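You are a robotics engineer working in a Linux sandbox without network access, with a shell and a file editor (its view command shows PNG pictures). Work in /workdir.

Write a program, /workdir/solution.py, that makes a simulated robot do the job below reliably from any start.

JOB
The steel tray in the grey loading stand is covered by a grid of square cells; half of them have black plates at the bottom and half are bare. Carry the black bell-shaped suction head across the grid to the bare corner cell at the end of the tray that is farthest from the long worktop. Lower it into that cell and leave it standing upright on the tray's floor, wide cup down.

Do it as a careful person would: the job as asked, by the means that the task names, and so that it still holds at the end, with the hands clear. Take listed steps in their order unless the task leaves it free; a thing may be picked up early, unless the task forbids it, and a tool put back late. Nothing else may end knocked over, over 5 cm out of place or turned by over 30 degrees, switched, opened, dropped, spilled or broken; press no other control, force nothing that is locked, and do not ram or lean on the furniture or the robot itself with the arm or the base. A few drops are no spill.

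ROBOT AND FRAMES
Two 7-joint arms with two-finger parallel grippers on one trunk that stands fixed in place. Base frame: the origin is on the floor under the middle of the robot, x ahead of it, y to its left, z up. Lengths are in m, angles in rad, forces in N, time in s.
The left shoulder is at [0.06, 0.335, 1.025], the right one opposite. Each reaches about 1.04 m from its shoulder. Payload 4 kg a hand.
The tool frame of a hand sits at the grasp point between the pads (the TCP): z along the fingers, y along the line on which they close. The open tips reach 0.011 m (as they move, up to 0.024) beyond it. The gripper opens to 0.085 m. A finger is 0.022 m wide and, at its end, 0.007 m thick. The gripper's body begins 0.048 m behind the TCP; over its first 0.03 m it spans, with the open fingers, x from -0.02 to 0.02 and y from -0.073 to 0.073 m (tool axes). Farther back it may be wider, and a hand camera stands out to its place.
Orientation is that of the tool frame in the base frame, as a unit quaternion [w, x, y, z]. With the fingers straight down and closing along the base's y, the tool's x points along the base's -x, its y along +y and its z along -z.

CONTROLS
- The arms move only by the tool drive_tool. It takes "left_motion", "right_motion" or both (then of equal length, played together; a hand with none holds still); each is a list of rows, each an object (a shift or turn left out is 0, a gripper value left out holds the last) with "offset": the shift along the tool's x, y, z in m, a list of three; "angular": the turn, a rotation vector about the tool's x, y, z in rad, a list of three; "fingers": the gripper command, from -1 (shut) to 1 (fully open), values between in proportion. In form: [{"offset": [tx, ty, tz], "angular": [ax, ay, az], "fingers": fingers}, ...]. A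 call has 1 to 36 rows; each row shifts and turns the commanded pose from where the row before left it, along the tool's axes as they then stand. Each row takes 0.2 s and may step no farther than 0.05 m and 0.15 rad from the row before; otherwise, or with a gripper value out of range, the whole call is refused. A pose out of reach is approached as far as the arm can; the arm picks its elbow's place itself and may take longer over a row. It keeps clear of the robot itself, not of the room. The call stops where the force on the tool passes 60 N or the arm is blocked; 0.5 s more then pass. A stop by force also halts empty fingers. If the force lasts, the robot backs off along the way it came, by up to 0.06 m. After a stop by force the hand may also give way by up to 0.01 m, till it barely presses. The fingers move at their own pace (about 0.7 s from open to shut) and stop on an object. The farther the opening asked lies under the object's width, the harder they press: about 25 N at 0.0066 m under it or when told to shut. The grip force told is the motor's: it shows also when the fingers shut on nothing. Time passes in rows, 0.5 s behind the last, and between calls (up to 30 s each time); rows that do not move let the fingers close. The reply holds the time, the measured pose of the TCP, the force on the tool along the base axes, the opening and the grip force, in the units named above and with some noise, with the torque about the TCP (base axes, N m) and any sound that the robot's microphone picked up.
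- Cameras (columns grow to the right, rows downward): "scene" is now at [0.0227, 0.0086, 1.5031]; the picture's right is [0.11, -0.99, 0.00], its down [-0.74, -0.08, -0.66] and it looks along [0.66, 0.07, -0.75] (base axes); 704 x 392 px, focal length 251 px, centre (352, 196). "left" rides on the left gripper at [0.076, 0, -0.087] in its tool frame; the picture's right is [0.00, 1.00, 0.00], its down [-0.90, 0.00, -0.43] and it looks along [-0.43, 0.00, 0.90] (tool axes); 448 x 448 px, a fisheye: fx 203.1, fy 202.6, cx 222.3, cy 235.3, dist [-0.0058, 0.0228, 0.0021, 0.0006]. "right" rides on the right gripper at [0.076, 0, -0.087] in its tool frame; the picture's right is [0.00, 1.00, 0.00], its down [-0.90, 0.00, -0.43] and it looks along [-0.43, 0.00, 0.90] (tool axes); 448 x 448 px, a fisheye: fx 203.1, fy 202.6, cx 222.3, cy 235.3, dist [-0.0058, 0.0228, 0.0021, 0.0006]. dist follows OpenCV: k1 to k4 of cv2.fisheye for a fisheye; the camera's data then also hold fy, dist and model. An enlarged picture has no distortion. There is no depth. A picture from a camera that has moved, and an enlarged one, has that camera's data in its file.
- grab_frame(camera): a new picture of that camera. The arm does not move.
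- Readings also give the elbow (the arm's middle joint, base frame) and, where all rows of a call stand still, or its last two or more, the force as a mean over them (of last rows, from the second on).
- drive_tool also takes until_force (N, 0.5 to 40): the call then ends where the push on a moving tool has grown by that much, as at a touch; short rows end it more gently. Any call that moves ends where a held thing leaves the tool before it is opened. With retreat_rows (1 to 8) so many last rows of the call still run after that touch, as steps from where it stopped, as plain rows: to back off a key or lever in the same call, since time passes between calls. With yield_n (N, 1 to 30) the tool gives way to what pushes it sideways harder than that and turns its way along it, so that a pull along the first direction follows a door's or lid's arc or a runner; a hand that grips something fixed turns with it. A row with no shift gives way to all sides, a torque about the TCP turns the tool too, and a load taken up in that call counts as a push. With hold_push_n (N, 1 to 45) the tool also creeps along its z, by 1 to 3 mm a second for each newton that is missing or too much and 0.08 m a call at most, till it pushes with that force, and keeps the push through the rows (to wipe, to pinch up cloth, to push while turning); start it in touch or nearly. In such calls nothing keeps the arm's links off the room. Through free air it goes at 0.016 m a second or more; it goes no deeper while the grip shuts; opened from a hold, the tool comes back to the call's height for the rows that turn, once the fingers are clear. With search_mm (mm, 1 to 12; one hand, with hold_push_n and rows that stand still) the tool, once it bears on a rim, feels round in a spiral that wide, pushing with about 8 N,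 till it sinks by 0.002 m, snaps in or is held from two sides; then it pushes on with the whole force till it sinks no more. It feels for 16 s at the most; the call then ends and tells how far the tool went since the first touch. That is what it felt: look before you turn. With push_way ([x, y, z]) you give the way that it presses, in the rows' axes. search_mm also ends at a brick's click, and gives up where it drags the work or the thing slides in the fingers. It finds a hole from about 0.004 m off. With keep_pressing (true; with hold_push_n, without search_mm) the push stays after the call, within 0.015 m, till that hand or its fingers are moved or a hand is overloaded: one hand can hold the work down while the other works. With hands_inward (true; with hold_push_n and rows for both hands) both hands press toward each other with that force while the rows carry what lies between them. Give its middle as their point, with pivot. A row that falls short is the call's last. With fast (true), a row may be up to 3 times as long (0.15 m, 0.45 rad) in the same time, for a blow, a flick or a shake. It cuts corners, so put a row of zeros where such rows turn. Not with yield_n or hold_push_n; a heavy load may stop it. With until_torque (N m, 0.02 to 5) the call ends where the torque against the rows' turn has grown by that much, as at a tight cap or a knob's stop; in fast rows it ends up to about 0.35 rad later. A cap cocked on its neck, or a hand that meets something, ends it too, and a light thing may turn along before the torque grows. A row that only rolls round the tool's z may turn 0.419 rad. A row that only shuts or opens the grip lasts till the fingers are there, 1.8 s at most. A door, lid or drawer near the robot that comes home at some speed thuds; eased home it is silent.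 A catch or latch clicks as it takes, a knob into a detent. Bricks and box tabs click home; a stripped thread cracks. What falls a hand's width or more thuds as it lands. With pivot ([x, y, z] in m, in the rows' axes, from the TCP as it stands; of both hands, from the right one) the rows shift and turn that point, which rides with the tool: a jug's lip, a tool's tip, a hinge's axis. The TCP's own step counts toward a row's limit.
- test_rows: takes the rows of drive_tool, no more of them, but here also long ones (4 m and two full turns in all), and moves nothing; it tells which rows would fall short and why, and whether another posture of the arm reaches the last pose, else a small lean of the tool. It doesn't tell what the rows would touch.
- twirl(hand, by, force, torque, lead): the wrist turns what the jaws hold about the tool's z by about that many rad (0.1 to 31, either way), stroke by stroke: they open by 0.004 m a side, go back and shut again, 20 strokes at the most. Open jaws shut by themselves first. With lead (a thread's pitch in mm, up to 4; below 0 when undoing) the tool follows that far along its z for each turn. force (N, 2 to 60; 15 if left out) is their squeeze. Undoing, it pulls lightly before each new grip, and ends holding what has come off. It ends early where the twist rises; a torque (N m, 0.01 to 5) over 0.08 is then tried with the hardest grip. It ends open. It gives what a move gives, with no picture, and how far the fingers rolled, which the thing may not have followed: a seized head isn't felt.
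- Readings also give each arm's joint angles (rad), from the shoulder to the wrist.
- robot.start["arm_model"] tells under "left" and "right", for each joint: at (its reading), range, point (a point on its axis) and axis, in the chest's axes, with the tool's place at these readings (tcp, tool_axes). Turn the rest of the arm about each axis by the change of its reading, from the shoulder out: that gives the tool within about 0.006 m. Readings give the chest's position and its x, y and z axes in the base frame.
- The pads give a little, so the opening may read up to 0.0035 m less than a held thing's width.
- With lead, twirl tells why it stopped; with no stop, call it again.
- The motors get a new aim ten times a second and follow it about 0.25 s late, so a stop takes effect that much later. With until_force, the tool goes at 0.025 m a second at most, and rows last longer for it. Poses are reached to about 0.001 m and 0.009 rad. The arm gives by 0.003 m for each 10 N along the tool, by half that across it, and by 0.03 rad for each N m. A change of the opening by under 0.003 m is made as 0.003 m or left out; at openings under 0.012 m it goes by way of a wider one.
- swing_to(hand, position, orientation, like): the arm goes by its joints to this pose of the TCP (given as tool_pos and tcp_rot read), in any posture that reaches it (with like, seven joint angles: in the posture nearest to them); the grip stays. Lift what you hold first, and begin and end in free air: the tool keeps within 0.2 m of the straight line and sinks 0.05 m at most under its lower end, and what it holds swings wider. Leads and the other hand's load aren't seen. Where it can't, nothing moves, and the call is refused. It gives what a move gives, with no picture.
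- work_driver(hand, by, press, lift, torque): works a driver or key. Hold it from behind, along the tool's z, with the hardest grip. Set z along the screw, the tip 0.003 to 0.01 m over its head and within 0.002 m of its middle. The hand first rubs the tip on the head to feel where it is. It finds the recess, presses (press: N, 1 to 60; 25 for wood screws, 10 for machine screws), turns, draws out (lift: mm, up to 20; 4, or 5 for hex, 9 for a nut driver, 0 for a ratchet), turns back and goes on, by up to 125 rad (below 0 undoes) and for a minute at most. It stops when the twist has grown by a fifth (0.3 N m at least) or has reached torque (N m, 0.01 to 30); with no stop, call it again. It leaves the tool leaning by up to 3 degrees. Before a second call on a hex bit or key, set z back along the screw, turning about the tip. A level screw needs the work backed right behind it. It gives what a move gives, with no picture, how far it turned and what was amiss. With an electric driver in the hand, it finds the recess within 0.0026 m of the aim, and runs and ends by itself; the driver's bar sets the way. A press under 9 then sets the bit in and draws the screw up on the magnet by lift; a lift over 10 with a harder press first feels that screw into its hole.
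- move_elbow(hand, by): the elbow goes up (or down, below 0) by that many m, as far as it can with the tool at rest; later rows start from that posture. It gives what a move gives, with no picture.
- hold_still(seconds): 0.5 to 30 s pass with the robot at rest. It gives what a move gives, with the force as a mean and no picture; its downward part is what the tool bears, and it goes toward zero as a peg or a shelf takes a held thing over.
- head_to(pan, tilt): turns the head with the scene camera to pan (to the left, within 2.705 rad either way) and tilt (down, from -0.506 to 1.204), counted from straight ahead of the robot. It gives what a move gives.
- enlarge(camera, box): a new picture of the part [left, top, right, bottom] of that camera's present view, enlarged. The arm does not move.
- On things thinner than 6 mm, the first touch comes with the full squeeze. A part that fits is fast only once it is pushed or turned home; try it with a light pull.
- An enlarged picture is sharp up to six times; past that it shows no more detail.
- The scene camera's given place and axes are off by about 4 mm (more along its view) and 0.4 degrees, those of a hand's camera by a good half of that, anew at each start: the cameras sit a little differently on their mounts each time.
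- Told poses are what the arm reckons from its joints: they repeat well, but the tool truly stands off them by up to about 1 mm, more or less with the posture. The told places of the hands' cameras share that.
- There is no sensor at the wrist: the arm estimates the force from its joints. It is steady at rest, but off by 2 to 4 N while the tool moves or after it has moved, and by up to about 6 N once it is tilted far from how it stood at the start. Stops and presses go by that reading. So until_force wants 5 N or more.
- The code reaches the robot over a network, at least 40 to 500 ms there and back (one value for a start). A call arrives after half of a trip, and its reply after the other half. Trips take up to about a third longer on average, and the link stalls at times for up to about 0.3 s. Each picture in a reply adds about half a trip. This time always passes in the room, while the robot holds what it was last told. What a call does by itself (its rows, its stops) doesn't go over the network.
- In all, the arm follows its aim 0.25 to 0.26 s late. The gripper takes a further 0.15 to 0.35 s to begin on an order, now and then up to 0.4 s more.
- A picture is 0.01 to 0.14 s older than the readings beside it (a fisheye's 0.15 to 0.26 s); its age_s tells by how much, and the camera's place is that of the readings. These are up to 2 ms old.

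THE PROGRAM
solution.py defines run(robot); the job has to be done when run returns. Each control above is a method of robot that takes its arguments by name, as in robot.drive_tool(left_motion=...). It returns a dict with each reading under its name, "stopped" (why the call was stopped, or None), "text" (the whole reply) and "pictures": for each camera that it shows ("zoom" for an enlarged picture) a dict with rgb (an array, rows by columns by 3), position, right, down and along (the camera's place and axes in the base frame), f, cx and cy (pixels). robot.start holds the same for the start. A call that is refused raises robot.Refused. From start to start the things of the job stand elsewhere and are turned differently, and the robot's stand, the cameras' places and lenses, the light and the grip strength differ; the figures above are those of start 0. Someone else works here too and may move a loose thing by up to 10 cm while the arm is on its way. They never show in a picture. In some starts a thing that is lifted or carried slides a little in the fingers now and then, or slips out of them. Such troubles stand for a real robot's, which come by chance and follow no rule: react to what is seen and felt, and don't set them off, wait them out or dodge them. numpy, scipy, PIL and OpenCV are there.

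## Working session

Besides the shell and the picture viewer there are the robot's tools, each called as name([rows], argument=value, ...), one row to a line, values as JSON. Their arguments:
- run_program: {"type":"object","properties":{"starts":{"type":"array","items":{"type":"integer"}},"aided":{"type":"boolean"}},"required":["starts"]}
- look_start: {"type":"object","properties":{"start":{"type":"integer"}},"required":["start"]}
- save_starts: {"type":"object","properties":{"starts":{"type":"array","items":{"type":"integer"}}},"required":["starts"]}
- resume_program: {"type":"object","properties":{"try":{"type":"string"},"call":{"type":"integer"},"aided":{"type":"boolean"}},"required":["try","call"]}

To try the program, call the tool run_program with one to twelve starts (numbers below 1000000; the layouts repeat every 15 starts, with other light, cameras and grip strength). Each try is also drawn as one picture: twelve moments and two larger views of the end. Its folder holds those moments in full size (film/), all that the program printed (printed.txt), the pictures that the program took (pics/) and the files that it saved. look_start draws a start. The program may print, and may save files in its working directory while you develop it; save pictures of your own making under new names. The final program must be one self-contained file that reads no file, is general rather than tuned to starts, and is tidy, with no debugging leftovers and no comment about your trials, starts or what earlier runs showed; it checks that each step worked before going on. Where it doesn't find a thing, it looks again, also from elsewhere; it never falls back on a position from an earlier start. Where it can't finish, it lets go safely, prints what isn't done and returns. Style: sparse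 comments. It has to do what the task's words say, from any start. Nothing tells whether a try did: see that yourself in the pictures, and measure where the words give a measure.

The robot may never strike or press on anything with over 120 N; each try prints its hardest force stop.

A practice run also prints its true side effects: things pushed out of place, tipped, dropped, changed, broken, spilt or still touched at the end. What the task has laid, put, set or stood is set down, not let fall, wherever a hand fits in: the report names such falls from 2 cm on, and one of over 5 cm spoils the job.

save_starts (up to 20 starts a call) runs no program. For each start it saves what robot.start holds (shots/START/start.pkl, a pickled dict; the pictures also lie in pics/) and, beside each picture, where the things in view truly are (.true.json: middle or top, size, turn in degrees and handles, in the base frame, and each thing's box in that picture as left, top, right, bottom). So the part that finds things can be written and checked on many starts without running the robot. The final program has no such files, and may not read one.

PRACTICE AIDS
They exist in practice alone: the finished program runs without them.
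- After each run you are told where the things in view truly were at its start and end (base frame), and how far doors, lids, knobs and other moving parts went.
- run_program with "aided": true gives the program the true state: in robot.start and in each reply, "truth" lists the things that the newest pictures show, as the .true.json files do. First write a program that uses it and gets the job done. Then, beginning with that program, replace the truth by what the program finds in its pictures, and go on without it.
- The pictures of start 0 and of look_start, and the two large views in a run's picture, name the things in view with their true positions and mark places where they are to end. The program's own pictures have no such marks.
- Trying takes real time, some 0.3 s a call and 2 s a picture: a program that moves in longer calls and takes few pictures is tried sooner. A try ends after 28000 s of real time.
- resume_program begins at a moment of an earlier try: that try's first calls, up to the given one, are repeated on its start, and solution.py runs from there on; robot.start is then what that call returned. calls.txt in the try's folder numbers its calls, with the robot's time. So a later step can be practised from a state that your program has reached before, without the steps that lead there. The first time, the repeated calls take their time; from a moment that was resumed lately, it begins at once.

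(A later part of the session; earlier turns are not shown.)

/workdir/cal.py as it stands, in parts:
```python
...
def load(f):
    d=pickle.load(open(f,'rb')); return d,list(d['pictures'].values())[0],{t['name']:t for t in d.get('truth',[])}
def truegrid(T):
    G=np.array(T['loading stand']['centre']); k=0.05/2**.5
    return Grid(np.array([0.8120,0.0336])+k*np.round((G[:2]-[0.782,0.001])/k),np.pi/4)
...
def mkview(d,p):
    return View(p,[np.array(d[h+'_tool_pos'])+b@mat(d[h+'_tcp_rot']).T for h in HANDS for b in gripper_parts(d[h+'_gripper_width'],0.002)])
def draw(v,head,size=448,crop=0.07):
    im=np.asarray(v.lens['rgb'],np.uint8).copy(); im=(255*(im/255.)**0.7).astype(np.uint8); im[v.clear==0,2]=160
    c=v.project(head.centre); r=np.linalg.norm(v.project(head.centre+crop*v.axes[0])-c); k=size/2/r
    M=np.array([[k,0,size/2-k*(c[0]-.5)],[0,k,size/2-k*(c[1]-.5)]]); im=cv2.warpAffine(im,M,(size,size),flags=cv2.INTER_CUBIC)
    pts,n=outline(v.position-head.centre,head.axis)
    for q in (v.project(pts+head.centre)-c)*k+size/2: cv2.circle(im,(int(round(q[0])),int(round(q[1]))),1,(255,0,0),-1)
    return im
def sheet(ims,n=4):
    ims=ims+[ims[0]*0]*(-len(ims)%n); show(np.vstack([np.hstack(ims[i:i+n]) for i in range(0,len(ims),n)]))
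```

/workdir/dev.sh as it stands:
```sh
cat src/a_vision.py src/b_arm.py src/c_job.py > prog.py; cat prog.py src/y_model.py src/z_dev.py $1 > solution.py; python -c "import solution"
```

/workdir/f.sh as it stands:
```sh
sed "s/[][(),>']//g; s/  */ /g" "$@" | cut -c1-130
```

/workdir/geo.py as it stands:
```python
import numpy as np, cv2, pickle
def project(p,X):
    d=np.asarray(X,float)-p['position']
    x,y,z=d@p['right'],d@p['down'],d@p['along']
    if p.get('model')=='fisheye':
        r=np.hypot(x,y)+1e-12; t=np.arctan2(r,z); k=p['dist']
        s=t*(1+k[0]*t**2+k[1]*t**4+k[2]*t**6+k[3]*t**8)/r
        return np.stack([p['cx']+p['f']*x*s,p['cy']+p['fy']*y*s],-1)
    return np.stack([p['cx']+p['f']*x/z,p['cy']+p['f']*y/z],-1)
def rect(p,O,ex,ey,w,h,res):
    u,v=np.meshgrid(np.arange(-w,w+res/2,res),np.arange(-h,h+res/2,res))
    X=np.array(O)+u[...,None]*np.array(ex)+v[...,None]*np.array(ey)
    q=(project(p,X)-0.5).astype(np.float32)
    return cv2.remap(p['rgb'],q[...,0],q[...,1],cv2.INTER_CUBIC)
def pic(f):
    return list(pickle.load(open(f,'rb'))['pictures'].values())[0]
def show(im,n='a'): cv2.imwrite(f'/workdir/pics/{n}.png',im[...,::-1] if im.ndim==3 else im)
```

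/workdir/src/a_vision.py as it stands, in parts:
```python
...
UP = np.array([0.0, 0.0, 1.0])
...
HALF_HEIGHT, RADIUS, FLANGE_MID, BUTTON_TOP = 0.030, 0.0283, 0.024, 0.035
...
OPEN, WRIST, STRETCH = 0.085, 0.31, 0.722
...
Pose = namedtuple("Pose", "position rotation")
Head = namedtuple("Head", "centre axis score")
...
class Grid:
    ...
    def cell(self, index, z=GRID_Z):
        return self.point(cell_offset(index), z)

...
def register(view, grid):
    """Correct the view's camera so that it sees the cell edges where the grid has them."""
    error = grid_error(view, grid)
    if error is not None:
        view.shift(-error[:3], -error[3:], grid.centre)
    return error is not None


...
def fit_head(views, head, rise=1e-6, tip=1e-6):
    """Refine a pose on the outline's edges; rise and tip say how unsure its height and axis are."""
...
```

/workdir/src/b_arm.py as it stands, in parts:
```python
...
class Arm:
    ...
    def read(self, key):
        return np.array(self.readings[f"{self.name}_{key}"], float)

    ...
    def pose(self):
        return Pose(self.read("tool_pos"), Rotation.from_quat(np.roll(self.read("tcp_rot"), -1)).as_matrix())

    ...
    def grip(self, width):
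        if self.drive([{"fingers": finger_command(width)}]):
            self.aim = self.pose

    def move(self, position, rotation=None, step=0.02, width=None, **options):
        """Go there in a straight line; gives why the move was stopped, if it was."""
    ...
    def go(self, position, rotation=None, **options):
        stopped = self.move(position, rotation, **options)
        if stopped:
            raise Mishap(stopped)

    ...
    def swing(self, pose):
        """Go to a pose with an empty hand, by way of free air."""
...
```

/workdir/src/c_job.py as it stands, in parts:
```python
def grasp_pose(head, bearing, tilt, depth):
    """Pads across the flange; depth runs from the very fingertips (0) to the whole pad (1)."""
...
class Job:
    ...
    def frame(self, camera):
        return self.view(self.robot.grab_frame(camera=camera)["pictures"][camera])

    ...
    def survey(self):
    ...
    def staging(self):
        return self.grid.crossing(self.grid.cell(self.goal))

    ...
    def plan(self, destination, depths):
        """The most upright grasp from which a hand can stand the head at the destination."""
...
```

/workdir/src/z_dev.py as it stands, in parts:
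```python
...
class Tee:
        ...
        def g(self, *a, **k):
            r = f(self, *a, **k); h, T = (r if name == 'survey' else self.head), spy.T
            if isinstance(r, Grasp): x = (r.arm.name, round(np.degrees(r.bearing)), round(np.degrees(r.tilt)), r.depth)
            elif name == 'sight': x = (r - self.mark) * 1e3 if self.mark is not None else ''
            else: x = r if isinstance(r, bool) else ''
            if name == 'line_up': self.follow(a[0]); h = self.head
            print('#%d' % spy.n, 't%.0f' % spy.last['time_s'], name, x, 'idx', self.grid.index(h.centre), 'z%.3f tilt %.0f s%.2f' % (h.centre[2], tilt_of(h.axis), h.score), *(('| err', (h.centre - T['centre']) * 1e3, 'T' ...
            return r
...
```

```bash
cd /workdir && cat > t.py <<'E'
from cal import *
ims=[]
for st,n in [(8,42),(8,44),(8,48),(8,50),(8,54),(8,56),(8,58),(8,61),(8,38),(8,40),(1,80),(1,82),(1,84),(1,86),(1,88)]:
    try: d,p,T=load('runs/011_start%d/p%03d.pkl'%(st,n))
    except: continue
    H=np.array(T['suction head']['centre']); v=mkview(d,p); ok=register(v,truegrid(T))
    h=fit_head([v],Head(H,UP,0)); ims.append(draw(v,h,360,0.055)); print(st,n,ok,h.score,(h.centre-H)*1e3)
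sheet(ims,5)
E
python t.py | sh f.sh
```

```text
8 42 True 0.3709640334137773 0.36 0.16 -0. 
8 44 True 0.1962816839416822 2.83 0.17 0. 
8 48 True 0.3466625647111372 -0.07 -0.47 0. 
8 50 True 0.3467334942384199 0.52 0.66 -0. 
8 54 True 0.5331677740270441 0.61 -0.99 -0. 
8 56 True 0.29988259077072144 0.62 -0.07 0. 
8 58 True 0.37759556011720136 0.39 1.14 -0. 
8 61 True 0.4138039458881725 0.43 0.99 -0. 
8 38 True 0.7960596617231979 0.13 0.3 0. 
8 40 True 0.670382729209805 0.25 -0.04 -0. 
1 80 True 0.7467532312715209 0.16 -0.93 0. 
1 82 True 0.6404941486862471 0.9 -0.69 0. 
1 84 True 0.7969765393239148 0.62 -1.28 0. 
1 86 True 0.8294247681239866 0.17 -0.47 -0. 
```

View /workdir/pics/a.png

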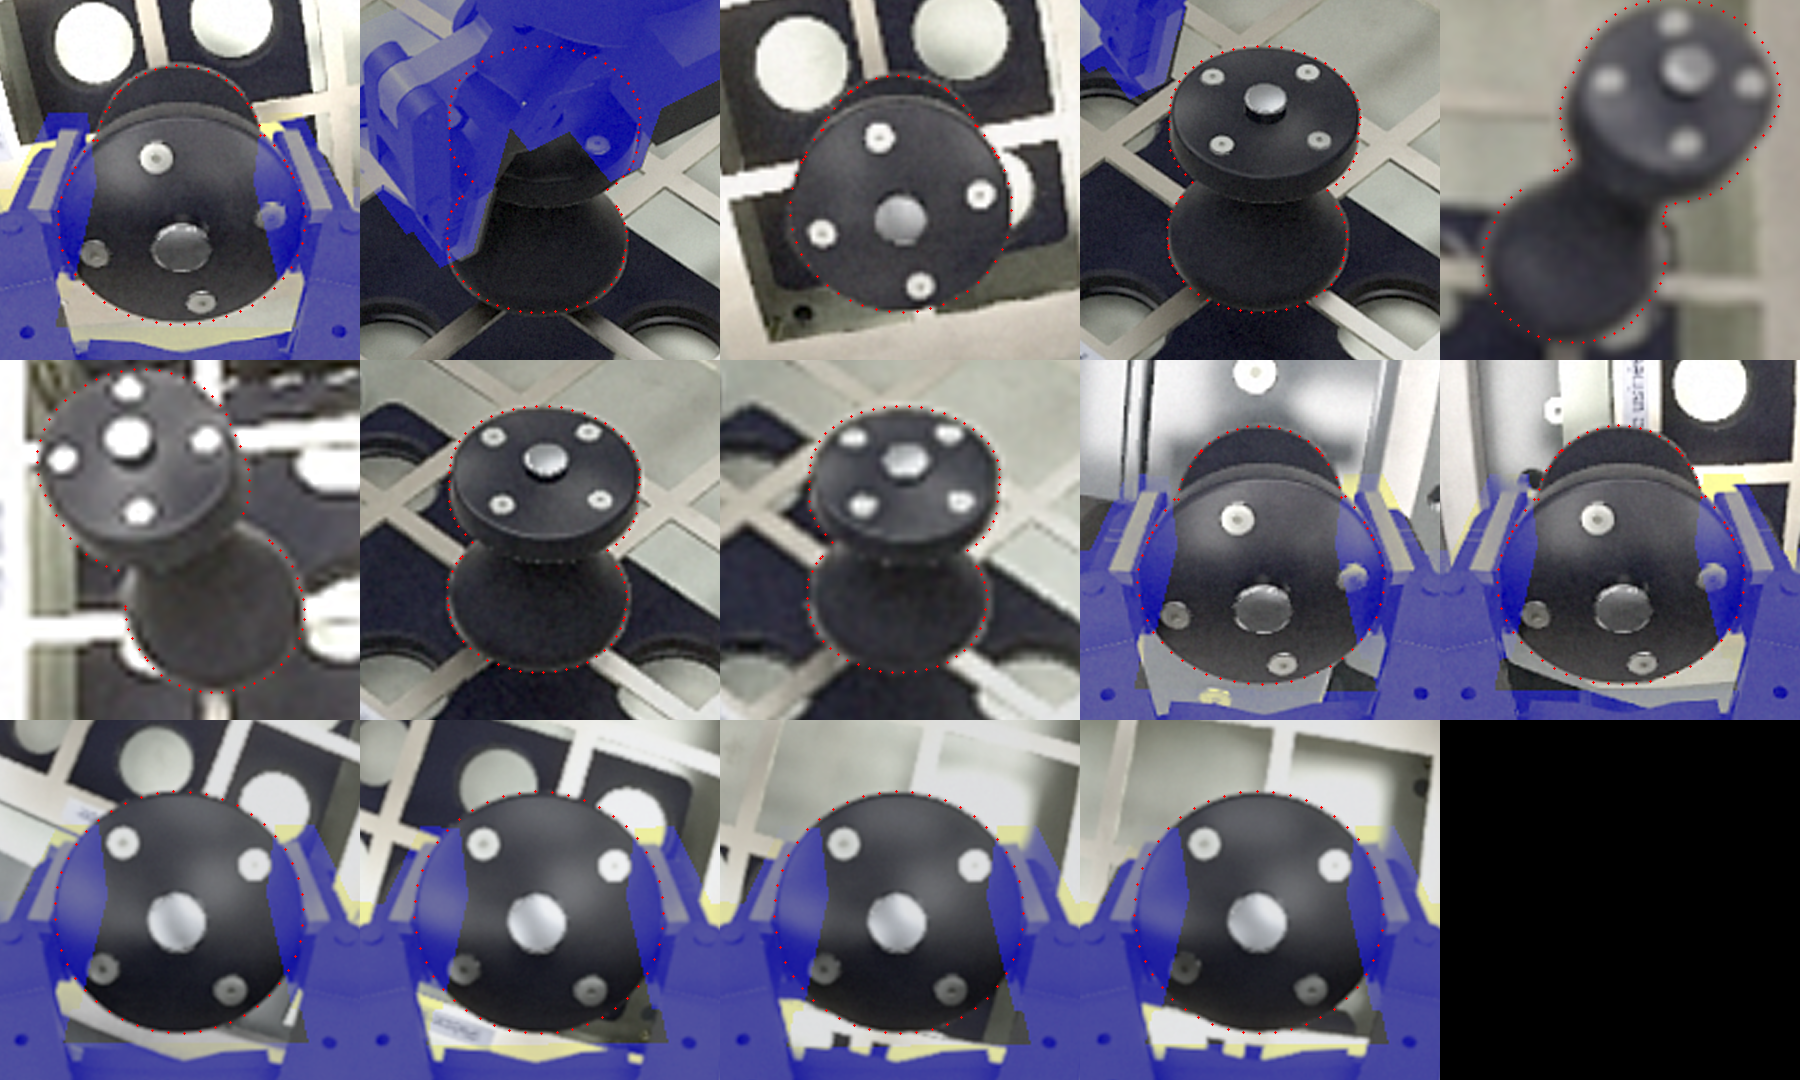

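```bash
cd /workdir && grep -v -e enlarge -e grab -e track runs/011_start1/full.txt | sh f.sh | sed -n 7,58p | cut -c1-110; grep -v -e enlarge -e grab -e track runs/011_start3/full.txt | sh f.sh | sed -n 7,26p | cut -c1-110
```

```text
 #10 drive l 3 t 23.3 0.7178 0.2453 0.9626 F 1.1 1.4 -3.4 w 0.0853 T 0.718 0.243 0.89 0 
 #12 drive l 7 t 26.8 0.7193 0.2432 0.9015 F 0.9 0.6 0.2 w 0.0853 T 0.718 0.243 0.89 0 
 #14 drive l 1 t 28.1 0.7192 0.2441 0.8998 F 1.2 1.0 1.7 w 0.0853 T 0.718 0.243 0.89 0 
 #15 drive l 1 t 29.6 0.7192 0.244 0.8999 F 1.2 0.9 1.6 w 0.0612 T 0.718 0.243 0.89 0 
 #16 drive l 6 t 31.5 0.7187 0.2441 0.9027 F -0.3 0.5 -11.5 w 0.056 T 0.718 0.244 0.891 0 
 #17 drive l 1 t 33.1 0.7189 0.2442 0.9026 F 0.0 0.1 -0.5 w 0.056 T 0.719 0.244 0.89 1 
 #18 drive l 1 t 35.2 0.7188 0.2441 0.9026 F 0.1 0.6 -1.0 w 0.0644 T 0.718 0.244 0.89 0 
 #19 drive l 1 t 36.5 0.7188 0.2441 0.9025 F 0.2 0.5 -1.1 w 0.0853 T 0.718 0.244 0.89 0 
 #20 drive l 3 t 37.8 0.7183 0.2434 0.963 F -0.6 0.8 -1.8 w 0.0853 T 0.718 0.244 0.89 0 
 #22 drive l 1 t 40.1 0.7184 0.2432 0.9625 F -0.7 0.8 -1.8 w 0.0 T 0.718 0.244 0.89 0 
 #23 drive l 1 t 41.0 0.7137 0.2445 0.9649 F 0.6 -0.4 -2.9 w 0.0 T 0.718 0.244 0.89 0 
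 #24 drive l 3 t 42.3 0.7141 0.2445 0.9514 F -0.5 -0.2 0.2 w 0.0 T 0.718 0.244 0.89 0 
 #25 drive l 1 t 43.2 0.714 0.2444 0.9494 F -0.1 0.1 2.0 w 0.0 T 0.718 0.244 0.89 0 
 #26 drive l 1 t 44.1 0.7141 0.2445 0.948 F -0.7 0.0 2.7 w 0.0 T 0.718 0.244 0.89 0 
 #27 drive l 1 t 45.0 0.7141 0.2445 0.9479 F -1.4 0.1 4.3 w 0.0 T 0.718 0.244 0.89 0 
 #28 drive l 5 t 46.7 0.7136 0.2447 0.97 F 0.8 1.7 -2.4 w 0.0 T 0.718 0.244 0.89 0 
 #29 drive l 1 t 48.6 0.7133 0.2446 0.969 F 0.9 1.3 -1.6 w 0.0848 T 0.718 0.244 0.89 0 
#29 t49 vent idx 4.5 5.6 z0.890 tilt 0 s0.91 | err 1. 0.8 0. T 0
 #30 drive l 1 t 49.5 0.7193 0.2445 0.9611 F 0.0 0.8 -1.7 w 0.0848 T 0.718 0.244 0.89 0 
 #32 drive l 7 t 52.9 0.7176 0.2452 0.9009 F 0.8 1.4 -1.8 w 0.0848 T 0.718 0.244 0.89 0 
 #34 drive l 1 t 54.3 0.719 0.2452 0.8991 F -1.1 1.6 -0.9 w 0.0848 T 0.718 0.244 0.89 0 
 #35 drive l 1 t 55.6 0.7189 0.2451 0.8992 F -1.1 1.5 -0.9 w 0.0608 T 0.718 0.244 0.89 0 
 #36 drive l 6 t 58.1 0.718 0.2443 0.903 F -0.6 -1.7 -9.5 w 0.056 T 0.718 0.245 0.89 1 
 #37 drive l 1 t 58.8 0.7189 0.2439 0.9058 F 1.1 -1.2 -0.1 w 0.0564 T 0.718 0.244 0.89 0 stopped in row 1 left
Looking again: stopped in row 1 left hand: the held thing left the tool; the commanded pose is now the measure
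 #38 drive l 1 t 59.9 0.7189 0.2441 0.9055 F -0.1 0.0 -0.3 w 0.0648 T 0.718 0.244 0.89 0 
 #39 drive l 1 t 61.1 0.7189 0.244 0.9056 F -0.1 0.0 -0.3 w 0.0853 T 0.718 0.244 0.89 0 
 #40 drive l 3 t 62.5 0.7192 0.244 0.9658 F 0.5 1.2 -2.7 w 0.0853 T 0.718 0.244 0.89 0 
#43 t62 find_head idx 4.5 5.6 z0.890 tilt 0 s0.89 | err 0.3 1.6 -0. T 0
#43 t62 plan left -8 32 1 idx 4.5 5.6 z0.890 tilt 0 s0.89 | err 0.3 1.6 -0. T 0
 #44 drive l 1 t 64.8 0.7186 0.2455 0.9622 F -0.2 0.5 -1.4 w 0.0853 T 0.718 0.244 0.89 0 
 #46 drive l 7 t 68.3 0.7183 0.2466 0.9014 F 0.7 0.2 -1.1 w 0.0853 T 0.718 0.244 0.89 0 
 #48 drive l 1 t 69.6 0.7195 0.2466 0.8998 F 0.2 -0.1 -0.3 w 0.0853 T 0.718 0.244 0.89 0 
 #49 drive l 1 t 70.9 0.7195 0.2464 0.9003 F 0.5 -0.3 -0.5 w 0.0612 T 0.719 0.244 0.89 0 
 #50 drive l 6 t 72.9 0.7179 0.2446 0.9018 F 2.3 -2.8 -6.9 w 0.0564 T 0.718 0.245 0.89 1 
 #51 drive l 1 t 73.8 0.7184 0.2446 0.9016 F 1.1 -2.7 -0.6 w 0.0564 T 0.718 0.245 0.89 1 
 #52 drive l 1 t 75.1 0.7191 0.2464 0.903 F 0.2 0.2 -1.2 w 0.0648 T 0.719 0.244 0.89 0 
 #53 drive l 1 t 76.6 0.7191 0.2463 0.903 F 0.2 0.1 -1.3 w 0.0853 T 0.719 0.244 0.89 0 
 #54 drive l 3 t 77.9 0.719 0.2458 0.964 F 0.7 -0.2 -1.6 w 0.0853 T 0.719 0.244 0.89 0 
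 #56 drive l 1 t 79.9 0.7189 0.2457 0.9635 F 0.5 -0.1 -2.0 w 0.0 T 0.719 0.244 0.89 0 
 #57 drive l 1 t 81.0 0.714 0.2461 0.9658 F 0.5 0.7 -1.5 w 0.0 T 0.719 0.244 0.89 0 
 #58 drive l 3 t 82.3 0.7144 0.2463 0.9512 F 0.7 1.1 0.4 w 0.0 T 0.719 0.244 0.89 0 
 #59 drive l 1 t 83.2 0.714 0.2463 0.9501 F 0.5 0.7 0.6 w 0.0 T 0.719 0.244 0.89 0 
 #60 drive l 1 t 84.1 0.7141 0.2464 0.9485 F 0.0 0.1 1.8 w 0.0 T 0.719 0.244 0.89 0 
 #61 drive l 1 t 85.0 0.7141 0.2464 0.9482 F -0.6 0.2 3.6 w 0.0 T 0.719 0.244 0.89 0 
 #62 drive l 5 t 86.7 0.7141 0.2464 0.9705 F -0.2 0.4 -3.0 w 0.0 T 0.719 0.244 0.89 0 
 #63 drive l 1 t 88.5 0.714 0.2463 0.9699 F -0.1 0.4 -2.8 w 0.0853 T 0.719 0.244 0.89 0 
#63 t88 vent idx 4.5 5.6 z0.890 tilt 0 s0.91 | err 0.2 1.4 0. T 0
 #64 drive l 1 t 89.4 0.7187 0.246 0.9618 F -1.5 1.2 -1.9 w 0.0853 T 0.719 0.244 0.89 0 
 #66 drive l 7 t 92.9 0.7181 0.2467 0.9018 F -1.0 -0.4 -1.7 w 0.0853 T 0.719 0.244 0.89 0 
 #68 drive l 1 t 94.2 0.7181 0.2466 0.8994 F 0.1 -0.7 -1.0 w 0.0853 T 0.719 0.244 0.89 0 
 #69 drive l 1 t 95.5 0.7181 0.2465 0.8996 F 0.1 -0.7 -0.8 w 0.0612 T 0.719 0.244 0.89 0 
 #10 drive r 1 t 28.2 0.5254 0.1749 0.9617 F -0.4 -2.0 0.4 w 0.0851 T 0.523 0.176 0.89 0 
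 #12 drive r 6 t 32.3 0.5252 0.1754 0.9019 F -0.4 -0.4 -1.1 w 0.0851 T 0.523 0.176 0.89 0 
 #14 drive r 1 t 34.4 0.5253 0.1751 0.8998 F 0.0 -0.7 -0.8 w 0.0851 T 0.523 0.176 0.89 0 
 #15 drive r 1 t 35.9 0.5253 0.1752 0.9001 F -0.1 -0.6 -0.8 w 0.0612 T 0.523 0.176 0.89 0 
 #16 drive r 6 t 39.4 0.5248 0.1759 0.9079 F -2.2 -0.1 -1.2 w 0.056 T 0.524 0.176 0.89 1 stopped in row 6 righ
Looking again: stopped in row 6 right hand: the held thing left the tool; the commanded pose is now the measur
 #17 drive r 1 t 41.0 0.525 0.1761 0.9085 F -0.4 -1.2 -0.8 w 0.0648 T 0.523 0.176 0.89 0 
 #18 drive r 1 t 42.5 0.5249 0.1761 0.9081 F -0.4 -1.3 -0.9 w 0.0851 T 0.523 0.176 0.89 0 
 #19 drive r 3 t 44.1 0.5241 0.176 0.9682 F 0.1 -1.6 -1.4 w 0.0851 T 0.523 0.176 0.89 0 
#22 t44 find_head idx 1.7 5.4 z0.890 tilt 0 s0.89 | err 2.1 -0.3 -0. T 0
#22 t44 plan right 48 12 1 idx 1.7 5.4 z0.890 tilt 0 s0.89 | err 2.1 -0.3 -0. T 0
 #23 drive r 1 t 48.4 0.5251 0.1754 0.9623 F -0.2 -1.5 0.1 w 0.0851 T 0.523 0.176 0.89 0 
 #25 drive r 7 t 52.5 0.5248 0.1749 0.9017 F -0.5 -0.6 -1.3 w 0.0851 T 0.523 0.176 0.89 0 
 #27 drive r 1 t 54.4 0.5248 0.1751 0.8996 F 0.0 -0.9 -1.2 w 0.0851 T 0.523 0.176 0.89 0 
 #28 drive r 1 t 56.0 0.5248 0.1751 0.8997 F 0.0 -1.0 -1.1 w 0.0612 T 0.523 0.176 0.89 0 
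 #29 drive r 6 t 58.2 0.5248 0.1756 0.9053 F -3.4 -1.1 -8.6 w 0.056 T 0.524 0.176 0.891 1 
 #30 drive r 1 t 59.3 0.5249 0.1759 0.9064 F -3.7 -1.6 -1.6 w 0.056 T 0.524 0.176 0.89 1 
 #31 drive r 1 t 61.1 0.5252 0.1748 0.904 F -0.7 -0.7 -0.7 w 0.0644 T 0.523 0.176 0.89 0 
 #32 drive r 1 t 62.6 0.525 0.1747 0.9035 F -0.6 -0.7 -0.6 w 0.0851 T 0.523 0.176 0.89 0 
 #33 drive r 3 t 64.2 0.5249 0.175 0.9636 F -0.3 -1.8 0.4 w 0.0851 T 0.523 0.176 0.89 0 
```

```bash
cd /workdir && cat > e5.py <<'E'
def _run(robot):
    j=Job(robot); j.head=j.survey(); g=j.plan(j.grid.cell(j.staging()),[1]); a=g.arm
    def H(): return Head(np.array(robot.T['centre']),UP,1)
    p=grasp_pose(H(),*g[1:]); R=p.rotation; a.swing(Pose(p.position+0.13*UP,R)); a.go(p.position+0.05*UP); j.frame(a.name); robot.hold_still(seconds=3)
    for rep in range(4):
      for name,off,pre,step,n,w in [('A',0,.0606,.0015,6,.0546),('B',.002,.0606,.0015,6,.0546),('C',0,.0606,.005,3,.0546),('D',.002,.064,.005,3,.0546),('E',0,.0595,.0015,6,.0553),('F',.002,.064,.003,4,.055),('G',0,.0606,.003,4,.055)]:
        h=H(); a.go(grasp_pose(h,*g[1:]).position+0.06*UP); a.grip(0)
        touch=h.centre+BUTTON_TOP*UP-R@[-0.009,0,0.024]
        a.go(touch+0.002*UP); a.go(touch-0.004*UP,step=0.003); a.go(touch+0.015*UP,step=0.005); a.grip(OPEN)
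        s=grasp_pose(H(),*g[1:]).position-0.002*UP+off*(-1)**rep*R[:,1]
        a.go(s); a.grip(pre); st=a.move(s+step*n*UP,step=step,width=w); z=H().centre[2]
        print(name,'OK' if z>0.8925 else 'STUCK',z,round((a.aim.position-a.pose.position)[2]*1e3,1),a.read('grasp_force'),a.width,bool(st))
        if z>0.8925: a.grip(0); a.move(a.aim.position-(z-0.889)*UP-off*(-1)**rep*R[:,1],step=0.004)
        else: a.move(s+0.003*UP)
        a.grip(0.075)
E
sh dev.sh e5.py
```

```text
(no output)
```

run_program(starts=[1,8,28,6], aided=true)

```text
start 1: the program ran to its end; ended at 503 s after 339 calls; force stops 0; side effects: none; picture: runs/012_start1/film.png
truly, at the start (base frame, m): suction head middle [0.742, 0.293, 0.89], turned -102.0 degrees; first outer open grid cell top [0.764, -0.224, 0.795], turned 135.0 degrees; loading stand middle [0.782, -0.07, 0.43], turned 135.0 degrees; disc deburrer plug middle [0.321, 0.396, 0.912], turned 135.0 degrees; disc deburrer cord middle [0.357, 0.453, 0.896]; abrasive disc middle [0.245, 0.528, 0.961], turned to 0.0 degrees (shut 0.0, open 360.0); machined bush middle [0.49, 0.571, 0.902], turned 135.0 degrees; finished part carrier middle [0.467, 0.594, 0.876], turned 135.0 degrees; red-ringed short bush middle [0.444, 0.617, 0.902], turned 135.0 degrees
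truly, at the end (base frame, m): suction head middle [0.827, 0.352, 0.89], turned -100.0 degrees; first outer open grid cell top [0.764, -0.224, 0.795], turned 135.0 degrees; loading stand middle [0.782, -0.07, 0.43], turned 135.0 degrees; vent button middle [0.827, 0.352, 0.922], slid to -0.0 (shut 0.0, open 0.003); square cover plate middle [0.806, 0.502, 0.871], turned 136.0 degrees; square cover plate middle [0.73, 0.575, 0.871], turned 131.0 degrees; black nest plate middle [0.837, 0.078, 0.8], turned 135.0 degrees; sliding carrier plate middle [0.832, -0.025, 0.826], slid to 0.0 (shut 0.0, open 0.24); machined bush middle [0.537, 0.619, 0.902], turned 135.0 degrees; steel cell grid middle [0.813, -0.038, 0.817], turned 135.0 degrees; steel parts tray middle [0.814, -0.037, 0.812], turned 135.0 degrees; machined bush middle [0.49, 0.571, 0.902], turned 135.0 degrees; finished part carrier middle [0.467, 0.594, 0.876], turned 135.0 degrees; black nest plate middle [0.697, -0.062, 0.8], turned 135.0 degrees
truly, parts that move: abrasive disc turns from 0 (shut) to 360 (open) degrees: 0 at the start, 0 to 0 on the way, 0 at the end; vent button slides from 0 (shut) to 3 (open) mm: -0 at the start, -0 to 3 on the way, -0 at the end; sliding carrier plate slides from 0 (shut) to 240 (open) mm: 0 at the start, 0 to 0 on the way, 0 at the end

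start 8: the program ran to its end; ended at 468 s after 342 calls; force stops 0; side effects: none; picture: runs/012_start8/film.png
truly, at the start (base frame, m): suction head middle [0.424, 0.047, 0.89], turned -138.0 degrees; first outer open grid cell top [0.728, -0.188, 0.795], turned 135.0 degrees; loading stand middle [0.746, -0.034, 0.43], turned 135.0 degrees; vent button middle [0.424, 0.047, 0.922], slid to -0.0 (shut 0.0, open 0.003); black nest plate middle [0.662, -0.026, 0.8], turned 135.0 degrees; disc deburrer plug middle [0.286, 0.431, 0.912], turned 135.0 degrees; steel cell grid middle [0.777, -0.003, 0.817], turned 135.0 degrees; disc deburrer cord middle [0.321, 0.489, 0.896]; sliding carrier plate middle [0.796, 0.01, 0.826], slid to 0.0 (shut 0.0, open 0.24); steel parts tray middle [0.778, -0.001, 0.812], turned 135.0 degrees
truly, at the end (base frame, m): suction head middle [0.435, 0.046, 0.89], turned -140.0 degrees; first outer open grid cell top [0.728, -0.188, 0.795], turned 135.0 degrees; loading stand middle [0.746, -0.034, 0.43], turned 135.0 degrees; vent button middle [0.435, 0.046, 0.922], slid to -0.0 (shut 0.0, open 0.003); black nest plate middle [0.662, -0.026, 0.8], turned 135.0 degrees; machined bush middle [0.454, 0.606, 0.902], turned 135.0 degrees; disc deburrer plug middle [0.286, 0.431, 0.912], turned 135.0 degrees; disc deburrer cord middle [0.321, 0.489, 0.896]; machined bush middle [0.502, 0.654, 0.902], turned 135.0 degrees; red-ringed short bush middle [0.408, 0.652, 0.902], turned 135.0 degrees; finished part carrier middle [0.431, 0.629, 0.876], turned 135.0 degrees; abrasive disc middle [0.21, 0.564, 0.961], turned to 0.0 degrees (shut 0.0, open 360.0); steel cell grid middle [0.777, -0.003, 0.817], turned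 135.0 degrees; machined bush middle [0.456, 0.7, 0.902], turned 135.0 degrees; steel parts tray middle [0.778, -0.001, 0.812], turned 135.0 degrees; sliding carrier plate middle [0.796, 0.01, 0.826], slid to 0.0 (shut 0.0, open 0.24)
truly, parts that move: vent button slides from 0 (shut) to 3 (open) mm: -0 at the start, -0 to 3 on the way, -0 at the end; sliding carrier plate slides from 0 (shut) to 240 (open) mm: 0 at the start, 0 to 0 on the way, 0 at the end; abrasive disc turns from 0 (shut) to 360 (open) degrees: 0 at the start, 0 to 0 on the way, 0 at the end

start 28: the program ran to its end; ended at 12 s after 6 calls; force stops 0; side effects: none; picture: runs/012_start28/film.png
truly, at the start (base frame, m): suction head middle [0.585, 0.202, 0.89], turned 70.0 degrees; first outer open grid cell top [0.764, -0.153, 0.795], turned 135.0 degrees; loading stand middle [0.782, 0.001, 0.43], turned 135.0 degrees; vent button middle [0.585, 0.202, 0.922], slid to -0.0 (shut 0.0, open 0.003); disc deburrer plug middle [0.321, 0.467, 0.912], turned 135.0 degrees; disc deburrer cord middle [0.357, 0.524, 0.896]; black nest plate middle [0.697, 0.009, 0.8], turned 135.0 degrees
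truly, at the end (base frame, m): suction head middle [0.585, 0.202, 0.89], turned 70.0 degrees; first outer open grid cell top [0.764, -0.153, 0.795], turned 135.0 degrees; loading stand middle [0.782, 0.001, 0.43], turned 135.0 degrees; disc deburrer plug middle [0.321, 0.467, 0.912], turned 135.0 degrees; disc deburrer cord middle [0.357, 0.524, 0.896]; machined bush middle [0.49, 0.642, 0.902], turned 135.0 degrees; abrasive disc middle [0.245, 0.599, 0.961], turned to 0.0 degrees (shut 0.0, open 360.0); red-ringed short bush middle [0.444, 0.688, 0.902], turned 135.0 degrees; finished part carrier middle [0.467, 0.665, 0.876], turned 135.0 degrees; machined bush middle [0.537, 0.689, 0.902], turned 135.0 degrees; square cover plate middle [0.617, 0.622, 0.871], turned 131.0 degrees; machined bush middle [0.491, 0.735, 0.902], turned 135.0 degrees; vent button middle [0.585, 0.202, 0.922], slid to -0.0 (shut 0.0, open 0.003); square cover plate middle [0.693, 0.549, 0.871], turned 136.0 degrees
truly, parts that move: vent button slides from 0 (shut) to 3 (open) mm: -0 at the start, -0 to -0 on the way, -0 at the end; abrasive disc turns from 0 (shut) to 360 (open) degrees: 0 at the start, 0 to 0 on the way, 0 at the end
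CRASH

start 6: the program ran to its end; ended at 317 s after 208 calls; force stops 0; side effects: none; picture: runs/012_start6/film.png
truly, at the start (base frame, m): suction head middle [0.671, 0.291, 0.89], turned 14.0 degrees; first outer open grid cell top [0.728, -0.188, 0.795], turned 135.0 degrees; loading stand middle [0.746, -0.034, 0.43], turned 135.0 degrees; vent button middle [0.671, 0.291, 0.922], slid to -0.0 (shut 0.0, open 0.003); disc deburrer plug middle [0.286, 0.431, 0.912], turned 135.0 degrees; disc deburrer cord middle [0.321, 0.489, 0.896]; black nest plate middle [0.662, -0.026, 0.8], turned 135.0 degrees
truly, at the end (base frame, m): suction head middle [0.681, 0.294, 0.89], turned 6.0 degrees; first outer open grid cell top [0.728, -0.188, 0.795], turned 135.0 degrees; loading stand middle [0.746, -0.034, 0.43], turned 135.0 degrees; vent button middle [0.68, 0.294, 0.923], slid to -0.0 (shut 0.0, open 0.003); square cover plate middle [0.729, 0.496, 0.871], turned 136.0 degrees; black nest plate middle [0.801, 0.113, 0.8], turned 135.0 degrees; square cover plate middle [0.653, 0.569, 0.871], turned 131.0 degrees; sliding carrier plate middle [0.796, 0.01, 0.826], slid to 0.0 (shut 0.0, open 0.24); steel cell grid middle [0.777, -0.003, 0.817], turned 135.0 degrees; steel parts tray middle [0.778, -0.001, 0.812], turned 135.0 degrees; black nest plate middle [0.662, -0.026, 0.8], turned 135.0 degrees; machined bush middle [0.454, 0.606, 0.902], turned 135.0 degrees; machined bush middle [0.502, 0.654, 0.902], turned 135.0 degrees; disc deburrer cord middle [0.321, 0.489, 0.896]; disc deburrer plug middle [0.286, 0.431, 0.912], turned 135.0 degrees; finished part carrier middle [0.431, 0.629, 0.876], turned 135.0 degrees
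truly, parts that move: vent button slides from 0 (shut) to 3 (open) mm: -0 at the start, -0 to 3 on the way, -0 at the end; abrasive disc turns from 0 (shut) to 360 (open) degrees: 0 at the start, 0 to 0 on the way, 0 at the end; sliding carrier plate slides from 0 (shut) to 240 (open) mm: 0 at the start, 0 to 0 on the way, 0 at the end
CRASH
```

```bash
cd /workdir && for s in 1 8 28 6; do echo == $s; sed -n 2p runs/012_start$s/log.txt | cut -c1-50; for v in A B C D E F G; do echo $v $(grep "^$v " runs/012_start$s/log.txt | awk '{print substr($2,1,2), $3, $4, $5"|"}'); done; grep -A12 Traceback runs/012_start$s/log.txt | tail -3; done
```

```text
== 1
#5 t11 plan ('left', -3, 32, 1) idx [5.3 5.9] z0.8
A ST 0.891 6.8 4.3| OK 0.898 0.6 2.3| OK 0.896 1.0 4.3| ST 0.89 4.6 3.0|
B ST 0.89 0.0 4.7| OK 0.898 1.0 4.0| ST 0.891 3.9 37.3| OK 0.898 0.7 2.0|
C OK 0.898 0.1 14.9| OK 0.896 1.4 2.2| OK 0.896 0.7 1.9| OK 0.898 0.8 2.5|
D OK 0.902 -0.0 4.9| OK 0.899 1.2 4.4| OK 0.898 -0.0 4.6| ST 0.891 9.7 28.4|
E ST 0.89 4.5 2.9| OK 0.897 0.7 1.5| OK 0.899 -0.2 2.1| OK 0.898 -0.1 1.2|
F OK 0.899 0.3 1.7| OK 0.896 0.6 1.1| OK 0.896 0.3 0.8| OK 0.899 -0.3 3.0|
G OK 0.897 0.9 1.7| OK 0.898 1.1 1.9| OK 0.901 0.5 1.1| OK 0.901 -0.7 1.6|
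== 8
#5 t15 plan ('right', 61, 12, 1) idx [-0.7  5.9] z
A ST 0.891 5.3 5.3| OK 0.898 0.7 4.3| OK 0.897 0.8 4.4| OK 0.896 -0.1 3.5|
B OK 0.896 0.6 3.5| OK 0.898 0.7 4.5| ST 0.891 6.5 3.7| ST 0.891 5.0 5.1|
C OK 0.902 0.0 3.4| OK 0.898 0.8 3.7| OK 0.898 1.0 5.0| OK 0.903 -0.9 3.8|
D OK 0.901 0.2 4.0| OK 0.897 0.4 4.8| OK 0.899 0.6 4.6| OK 0.9 0.1 3.6|
E OK 0.897 0.5 2.7| OK 0.896 0.7 2.1| OK 0.897 0.6 2.7| OK 0.898 0.5 2.0|
F OK 0.899 -0.0 1.8| OK 0.899 0.8 2.2| OK 0.897 0.9 30.4| OK 0.898 0.6 2.1|
G OK 0.901 1.2 1.7| OK 0.898 1.3 3.1| OK 0.897 0.2 2.6| OK 0.901 0.4 2.8|
== 28
#5 t10 plan ('right', 45, 12, 1) idx [1.9 5.8] z0.
A
B
C
D
E
F
G
  File "solution.py", line 503, in swing
    raise Mishap(str(refusal)) from refusal
<run_path>.Mishap: it found no way there; nothing moved
== 6
#5 t10 plan ('left', -4, 27, 1) idx [4.5 5.8] z0.8
A OK 0.898 -0.1 3.9| OK 0.898 1.1 3.3| ST 0.89 0.0 9.9|
B ST 0.891 4.2 4.6| ST 0.891 7.1 5.1| ST 0.891 6.3 5.6|
C OK 0.899 0.7 5.8| OK 0.902 1.3 5.9| OK 0.902 0.6 4.3|
D OK 0.9 1.4 4.5| ST 0.89 1.1 4.8|
E OK 0.897 1.5 2.8| ST 0.89 4.3 3.8|
F OK 0.897 1.4 2.4| OK 0.898 1.9 4.0|
G OK 0.899 1.2 3.1| OK 0.9 1.5 4.2|
  File "solution.py", line 479, in go
    raise Mishap(stopped)
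<run_path>.Mishap: the arm fell short
```

```bash
cd /workdir && grep '^  #' runs/012_start6/full.txt | tail -14 | sh f.sh; grep -B3 -A3 'left the tool' runs/012_start1/full.txt | sh f.sh | head -24
```

```text
 #195 drive l 1 t 297.4 0.6813 0.2937 0.9027 F 0.7 0.3 0.7 w 0.0755 T 0.681 0.295 0.89 0 
 #196 drive l 3 t 298.7 0.6816 0.2947 0.9617 F -0.3 -0.1 1.5 w 0.0755 T 0.681 0.295 0.89 0 
 #197 drive l 1 t 300.4 0.6818 0.2944 0.9619 F -0.1 -0.2 1.5 w 0.0 T 0.681 0.295 0.89 0 
 #198 drive l 1 t 301.4 0.6781 0.2941 0.952 F 0.7 0.0 1.0 w 0.0 T 0.681 0.295 0.89 0 
 #199 drive l 2 t 302.5 0.6786 0.2944 0.9484 F -0.1 0.0 5.2 w 0.0 T 0.681 0.295 0.89 0 
 #200 drive l 4 t 304.1 0.6785 0.2946 0.9649 F 0.5 0.1 0.3 w 0.0 T 0.681 0.295 0.89 0 
 #201 drive l 1 t 305.8 0.6785 0.2945 0.9646 F 0.4 0.2 0.3 w 0.0851 T 0.681 0.295 0.89 0 
 #202 drive l 4 t 307.3 0.6816 0.2949 0.8998 F -0.2 0.2 1.0 w 0.0851 T 0.681 0.295 0.89 0 
 #203 drive l 1 t 308.7 0.6812 0.2942 0.899 F 0.1 -1.0 0.6 w 0.0611 T 0.681 0.295 0.89 0 
 #204 drive l 3 t 310.7 0.6816 0.2942 0.9144 F -0.5 -0.8 -0.1 w 0.0559 T 0.681 0.294 0.902 0 
 #205 drive l 1 t 312.0 0.6819 0.2942 0.9147 F -0.9 -0.8 0.2 w 0.0559 T 0.681 0.294 0.891 1 
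 #206 drive l 4 t 313.6 0.6823 0.2939 0.9141 F -4.8 -1.5 15.7 w 0.0559 T 0.681 0.294 0.89 1 
 #207 drive l 1 t 315.9 0.6823 0.2939 0.9143 F -1.0 -0.9 1.3 w 0.0747 T 0.681 0.294 0.89 1 
 #208 drive l 3 t 317.3 0.6806 0.294 0.9496 F 1.0 -0.9 0.1 w 0.0747 T 0.681 0.294 0.89 1 
 #26 drive l 1 t 50.2 0.8109 0.344 0.9657 F 0.8 1.0 -3.8 w 0.0848 T 0.816 0.344 0.89 0 
 #27 drive l 4 t 51.8 0.8161 0.3417 0.8994 F 0.6 1.9 -1.3 w 0.0848 T 0.816 0.344 0.89 0 
 #28 drive l 1 t 53.2 0.816 0.3417 0.9007 F 0.6 1.4 -2.5 w 0.0608 T 0.816 0.344 0.89 0 
 #29 drive l 6 t 55.3 0.8158 0.3439 0.9103 F -1.7 2.4 -2.1 w 0.056 T 0.816 0.344 0.89 0 stopped in row 6 left hand: the held thing
B STUCK 0.89 0.0 4.7 0.056 True
 #30 drive l 1 t 56.2 0.8161 0.344 0.9099 F -3.6 2.7 2.8 w 0.056 T 0.816 0.344 0.89 0 
 #31 drive l 1 t 58.1 0.8159 0.344 0.9098 F 0.0 0.2 -3.0 w 0.0756 T 0.816 0.344 0.89 0 
--
 #194 drive l 1 t 291.1 0.8201 0.3446 0.8994 F 0.1 1.1 -2.4 w 0.0612 T 0.819 0.347 0.89 0 
 #195 drive l 6 t 294.3 0.8202 0.3449 0.9051 F -0.1 1.7 -9.4 w 0.056 T 0.819 0.346 0.891 1 
B STUCK 0.891 3.9 37.3 0.056 False
 #196 drive l 1 t 295.6 0.8213 0.3461 0.909 F 0.1 -0.3 -1.9 w 0.056 T 0.819 0.347 0.89 0 stopped in row 1 left hand: the held thin
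 #197 drive l 1 t 297.1 0.8213 0.3461 0.9092 F 0.3 -0.2 -1.3 w 0.0756 T 0.819 0.347 0.89 0 
 #198 drive l 3 t 298.5 0.8188 0.3468 0.9623 F 0.0 0.4 -2.6 w 0.0756 T 0.819 0.347 0.89 0 
 #199 drive l 1 t 300.6 0.8189 0.3468 0.9625 F 0.1 0.4 -2.5 w 0.0 T 0.819 0.347 0.89 0 
--
 #300 drive l 1 t 445.7 0.8202 0.353 0.9002 F 0.0 1.0 -1.2 w 0.064 T 0.824 0.351 0.89 0 
 #301 drive l 3 t 447.0 0.8191 0.3522 0.9053 F 0.4 -1.2 -12.9 w 0.056 T 0.824 0.352 0.891 1 
D STUCK 0.891 9.7 28.4 0.056 False
 #302 drive l 1 t 448.4 0.8205 0.3515 0.9057 F -0.9 1.7 -3.8 w 0.056 T 0.825 0.352 0.89 1 stopped in row 1 left hand: the held thi
 #303 drive l 1 t 450.0 0.8206 0.3515 0.9058 F 0.9 2.2 -0.2 w 0.0756 T 0.825 0.351 0.89 0 
 #304 drive l 3 t 451.2 0.8253 0.3507 0.9613 F 0.5 1.3 -1.1 w 0.0756 T 0.825 0.351 0.89 0 
 #305 drive l 1 t 453.1 0.8251 0.3513 0.9618 F 0.9 0.9 -1.6 w 0.0 T 0.825 0.351 0.89 0 
```

```bash
cd /workdir && grep -rhi -e "short" -e "out of reach" runs/00[2-5]*/printed.txt runs/00[2-9]*/log.txt runs/*/calls.txt 2>/dev/null | cut -c1-400 | head -5; python - <<'E'
import pickle
print(pickle.load(open('runs/011_start8/p042.pkl','rb'))['text'])
E
grep -v -e enlarge -e grab -e track runs/011_start7/full.txt | sh f.sh | sed -n 12,48p | cut -c1-110
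```

```text
taken
#16 t29 sight idx 4.4 5.3 z0.898 tilt 0 s0.69 | err 1.5 -0.1 0.7 T 0
#16 t29 pick idx 4.4 5.3 z0.898 tilt 0 s0.69 | err 1.5 -0.1 0.7 T 0
 #17 drive l 5 t 30.5 0.6144 0.2196 0.9144 F 2.4 -0.8 -1.9 w 0.0559 T 0.613 0.22 0.903 0 
#18 t30 sight 0.1 0.2 0.1 idx 3.1 5.7 z0.903 tilt 0 s0.69 | err 1.7 -0.3 0.7 T 0
#18 t30 has_slid False idx 3.1 5.7 z0.903 tilt 0 s0.69 | err 1.7 -0.3 0.7 T 0
 #19 drive l 5 t 32.3 0.5535 0.1593 0.9142 F 0.2 -0.7 -1.8 w 0.0559 T 0.552 0.16 0.902 0 
#20 t32 sight -0. 0. -0. idx 1.8 5.7 z0.902 tilt 0 s0.69 | err 1.9 0.3 0.5 T 0
#20 t32 has_slid False idx 1.8 5.7 z0.902 tilt 0 s0.69 | err 1.9 0.3 0.5 T 0
 #21 drive l 5 t 34.2 0.4917 0.0981 0.9143 F 0.8 -1.3 -2.1 w 0.0559 T 0.49 0.098 0.902 0 
#22 t34 sight -0.1 0.1 0. idx 0.5 5.7 z0.903 tilt 0 s0.69 | err 2. 0.2 0.6 T 0
#22 t34 has_slid False idx 0.5 5.7 z0.903 tilt 0 s0.69 | err 2. 0.2 0.6 T 0
 #23 drive l 7 t 36.4 0.581 0.0074 0.9095 F 1.3 0.6 -1.0 w 0.0559 T 0.579 0.008 0.897 0 
#24 t36 sight nan nan nan idx 0.5 3.7 z0.898 tilt 0 s0.69 | err 2.3 -0.6 0.8 T 0
Looking again: the head does not show in the fingers
 #27 drive l 1 t 39.0 0.5811 0.0073 0.9093 F 1.2 0.6 -0.5 w 0.0648 T 0.573 0.015 0.868 18 
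 #28 drive l 1 t 40.4 0.581 0.0074 0.9092 F 1.2 0.5 -0.4 w 0.0848 T 0.572 0.015 0.867 20 
 #29 drive l 3 t 41.6 0.5808 0.0079 0.9694 F 1.1 -0.6 -1.3 w 0.0848 T 0.572 0.015 0.867 20 
 #33 drive l 4 t 43.7 0.5306 0.0395 1.02 F 1.6 -1.8 -0.2 w 0.0848 T 0.572 0.015 0.867 20 
 #34 swing l 0 t 49.5 0.4601 0.47 1.1702 F 1.0 -2.7 -0.9 w 0.0848 T 0.572 0.015 0.867 20 
#40 t50 find_head idx 0.5 3.9 z0.868 tilt 19 s0.54 | err 2.9 -1. 0.6 T 20
#40 t50 plan left -47 12 1 idx 0.5 3.9 z0.868 tilt 19 s0.54 | err 2.9 -1. 0.6 T 20
 #41 swing l 0 t 60.1 0.5626 0.0225 1.0204 F 1.9 -0.4 -1.3 w 0.0848 T 0.572 0.015 0.867 20 
 #42 drive l 1 t 60.9 0.572 0.0166 1.0093 F 0.3 -1.0 -1.8 w 0.0848 T 0.572 0.015 0.867 20 
 #44 drive l 4 t 62.6 0.5708 0.0172 0.9391 F 0.2 -1.0 0.5 w 0.0848 T 0.572 0.015 0.867 20 
 #46 drive l 7 t 65.9 0.5702 0.0171 0.879 F 1.1 -0.9 0.0 w 0.0848 T 0.572 0.015 0.867 20 
 #48 drive l 1 t 67.0 0.5704 0.0174 0.8795 F 1.0 -0.8 0.0 w 0.0848 T 0.572 0.015 0.867 20 
 #49 drive l 1 t 68.3 0.5704 0.0174 0.8785 F 0.2 -0.8 -0.3 w 0.0607 T 0.572 0.015 0.867 20 
 #50 drive l 1 t 70.0 0.5701 0.0175 0.8796 F -0.1 -1.1 -0.1 w 0.0559 T 0.572 0.015 0.867 20 
#51 t70 sight 0.2 2.9 0.8 idx 0.5 3.9 z0.868 tilt 19 s0.68 | err 1.3 -0.3 0.6 T 20
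#51 t70 pick idx 0.5 3.9 z0.868 tilt 19 s0.68 | err 1.3 -0.3 0.6 T 20
 #52 drive l 5 t 71.8 0.5708 0.017 0.8949 F -0.2 -0.2 -3.4 w 0.0559 T 0.573 0.015 0.883 19 
#53 t72 sight 0. 0.2 0.1 idx 0.5 3.9 z0.883 tilt 19 s0.68 | err 1. -0.8 -0.1 T 19
#53 t72 has_slid False idx 0.5 3.9 z0.883 tilt 19 s0.68 | err 1. -0.8 -0.1 T 19
#53 t72 lift_out idx 0.5 3.9 z0.883 tilt 19 s0.68 | err 1. -0.8 -0.1 T 19
 #54 drive l 1 t 72.9 0.5707 0.017 0.9026 F -0.6 0.5 -4.0 w 0.0559 T 0.573 0.015 0.89 20 
 #55 drive l 4 t 74.4 0.5737 0.0132 0.9034 F 0.5 0.3 -2.3 w 0.0559 T 0.573 0.014 0.891 1 
#55 t74 level idx 0.5 3.9 z0.891 tilt 0 s0.68 | err 1. -0.4 -0.3 T 1
```

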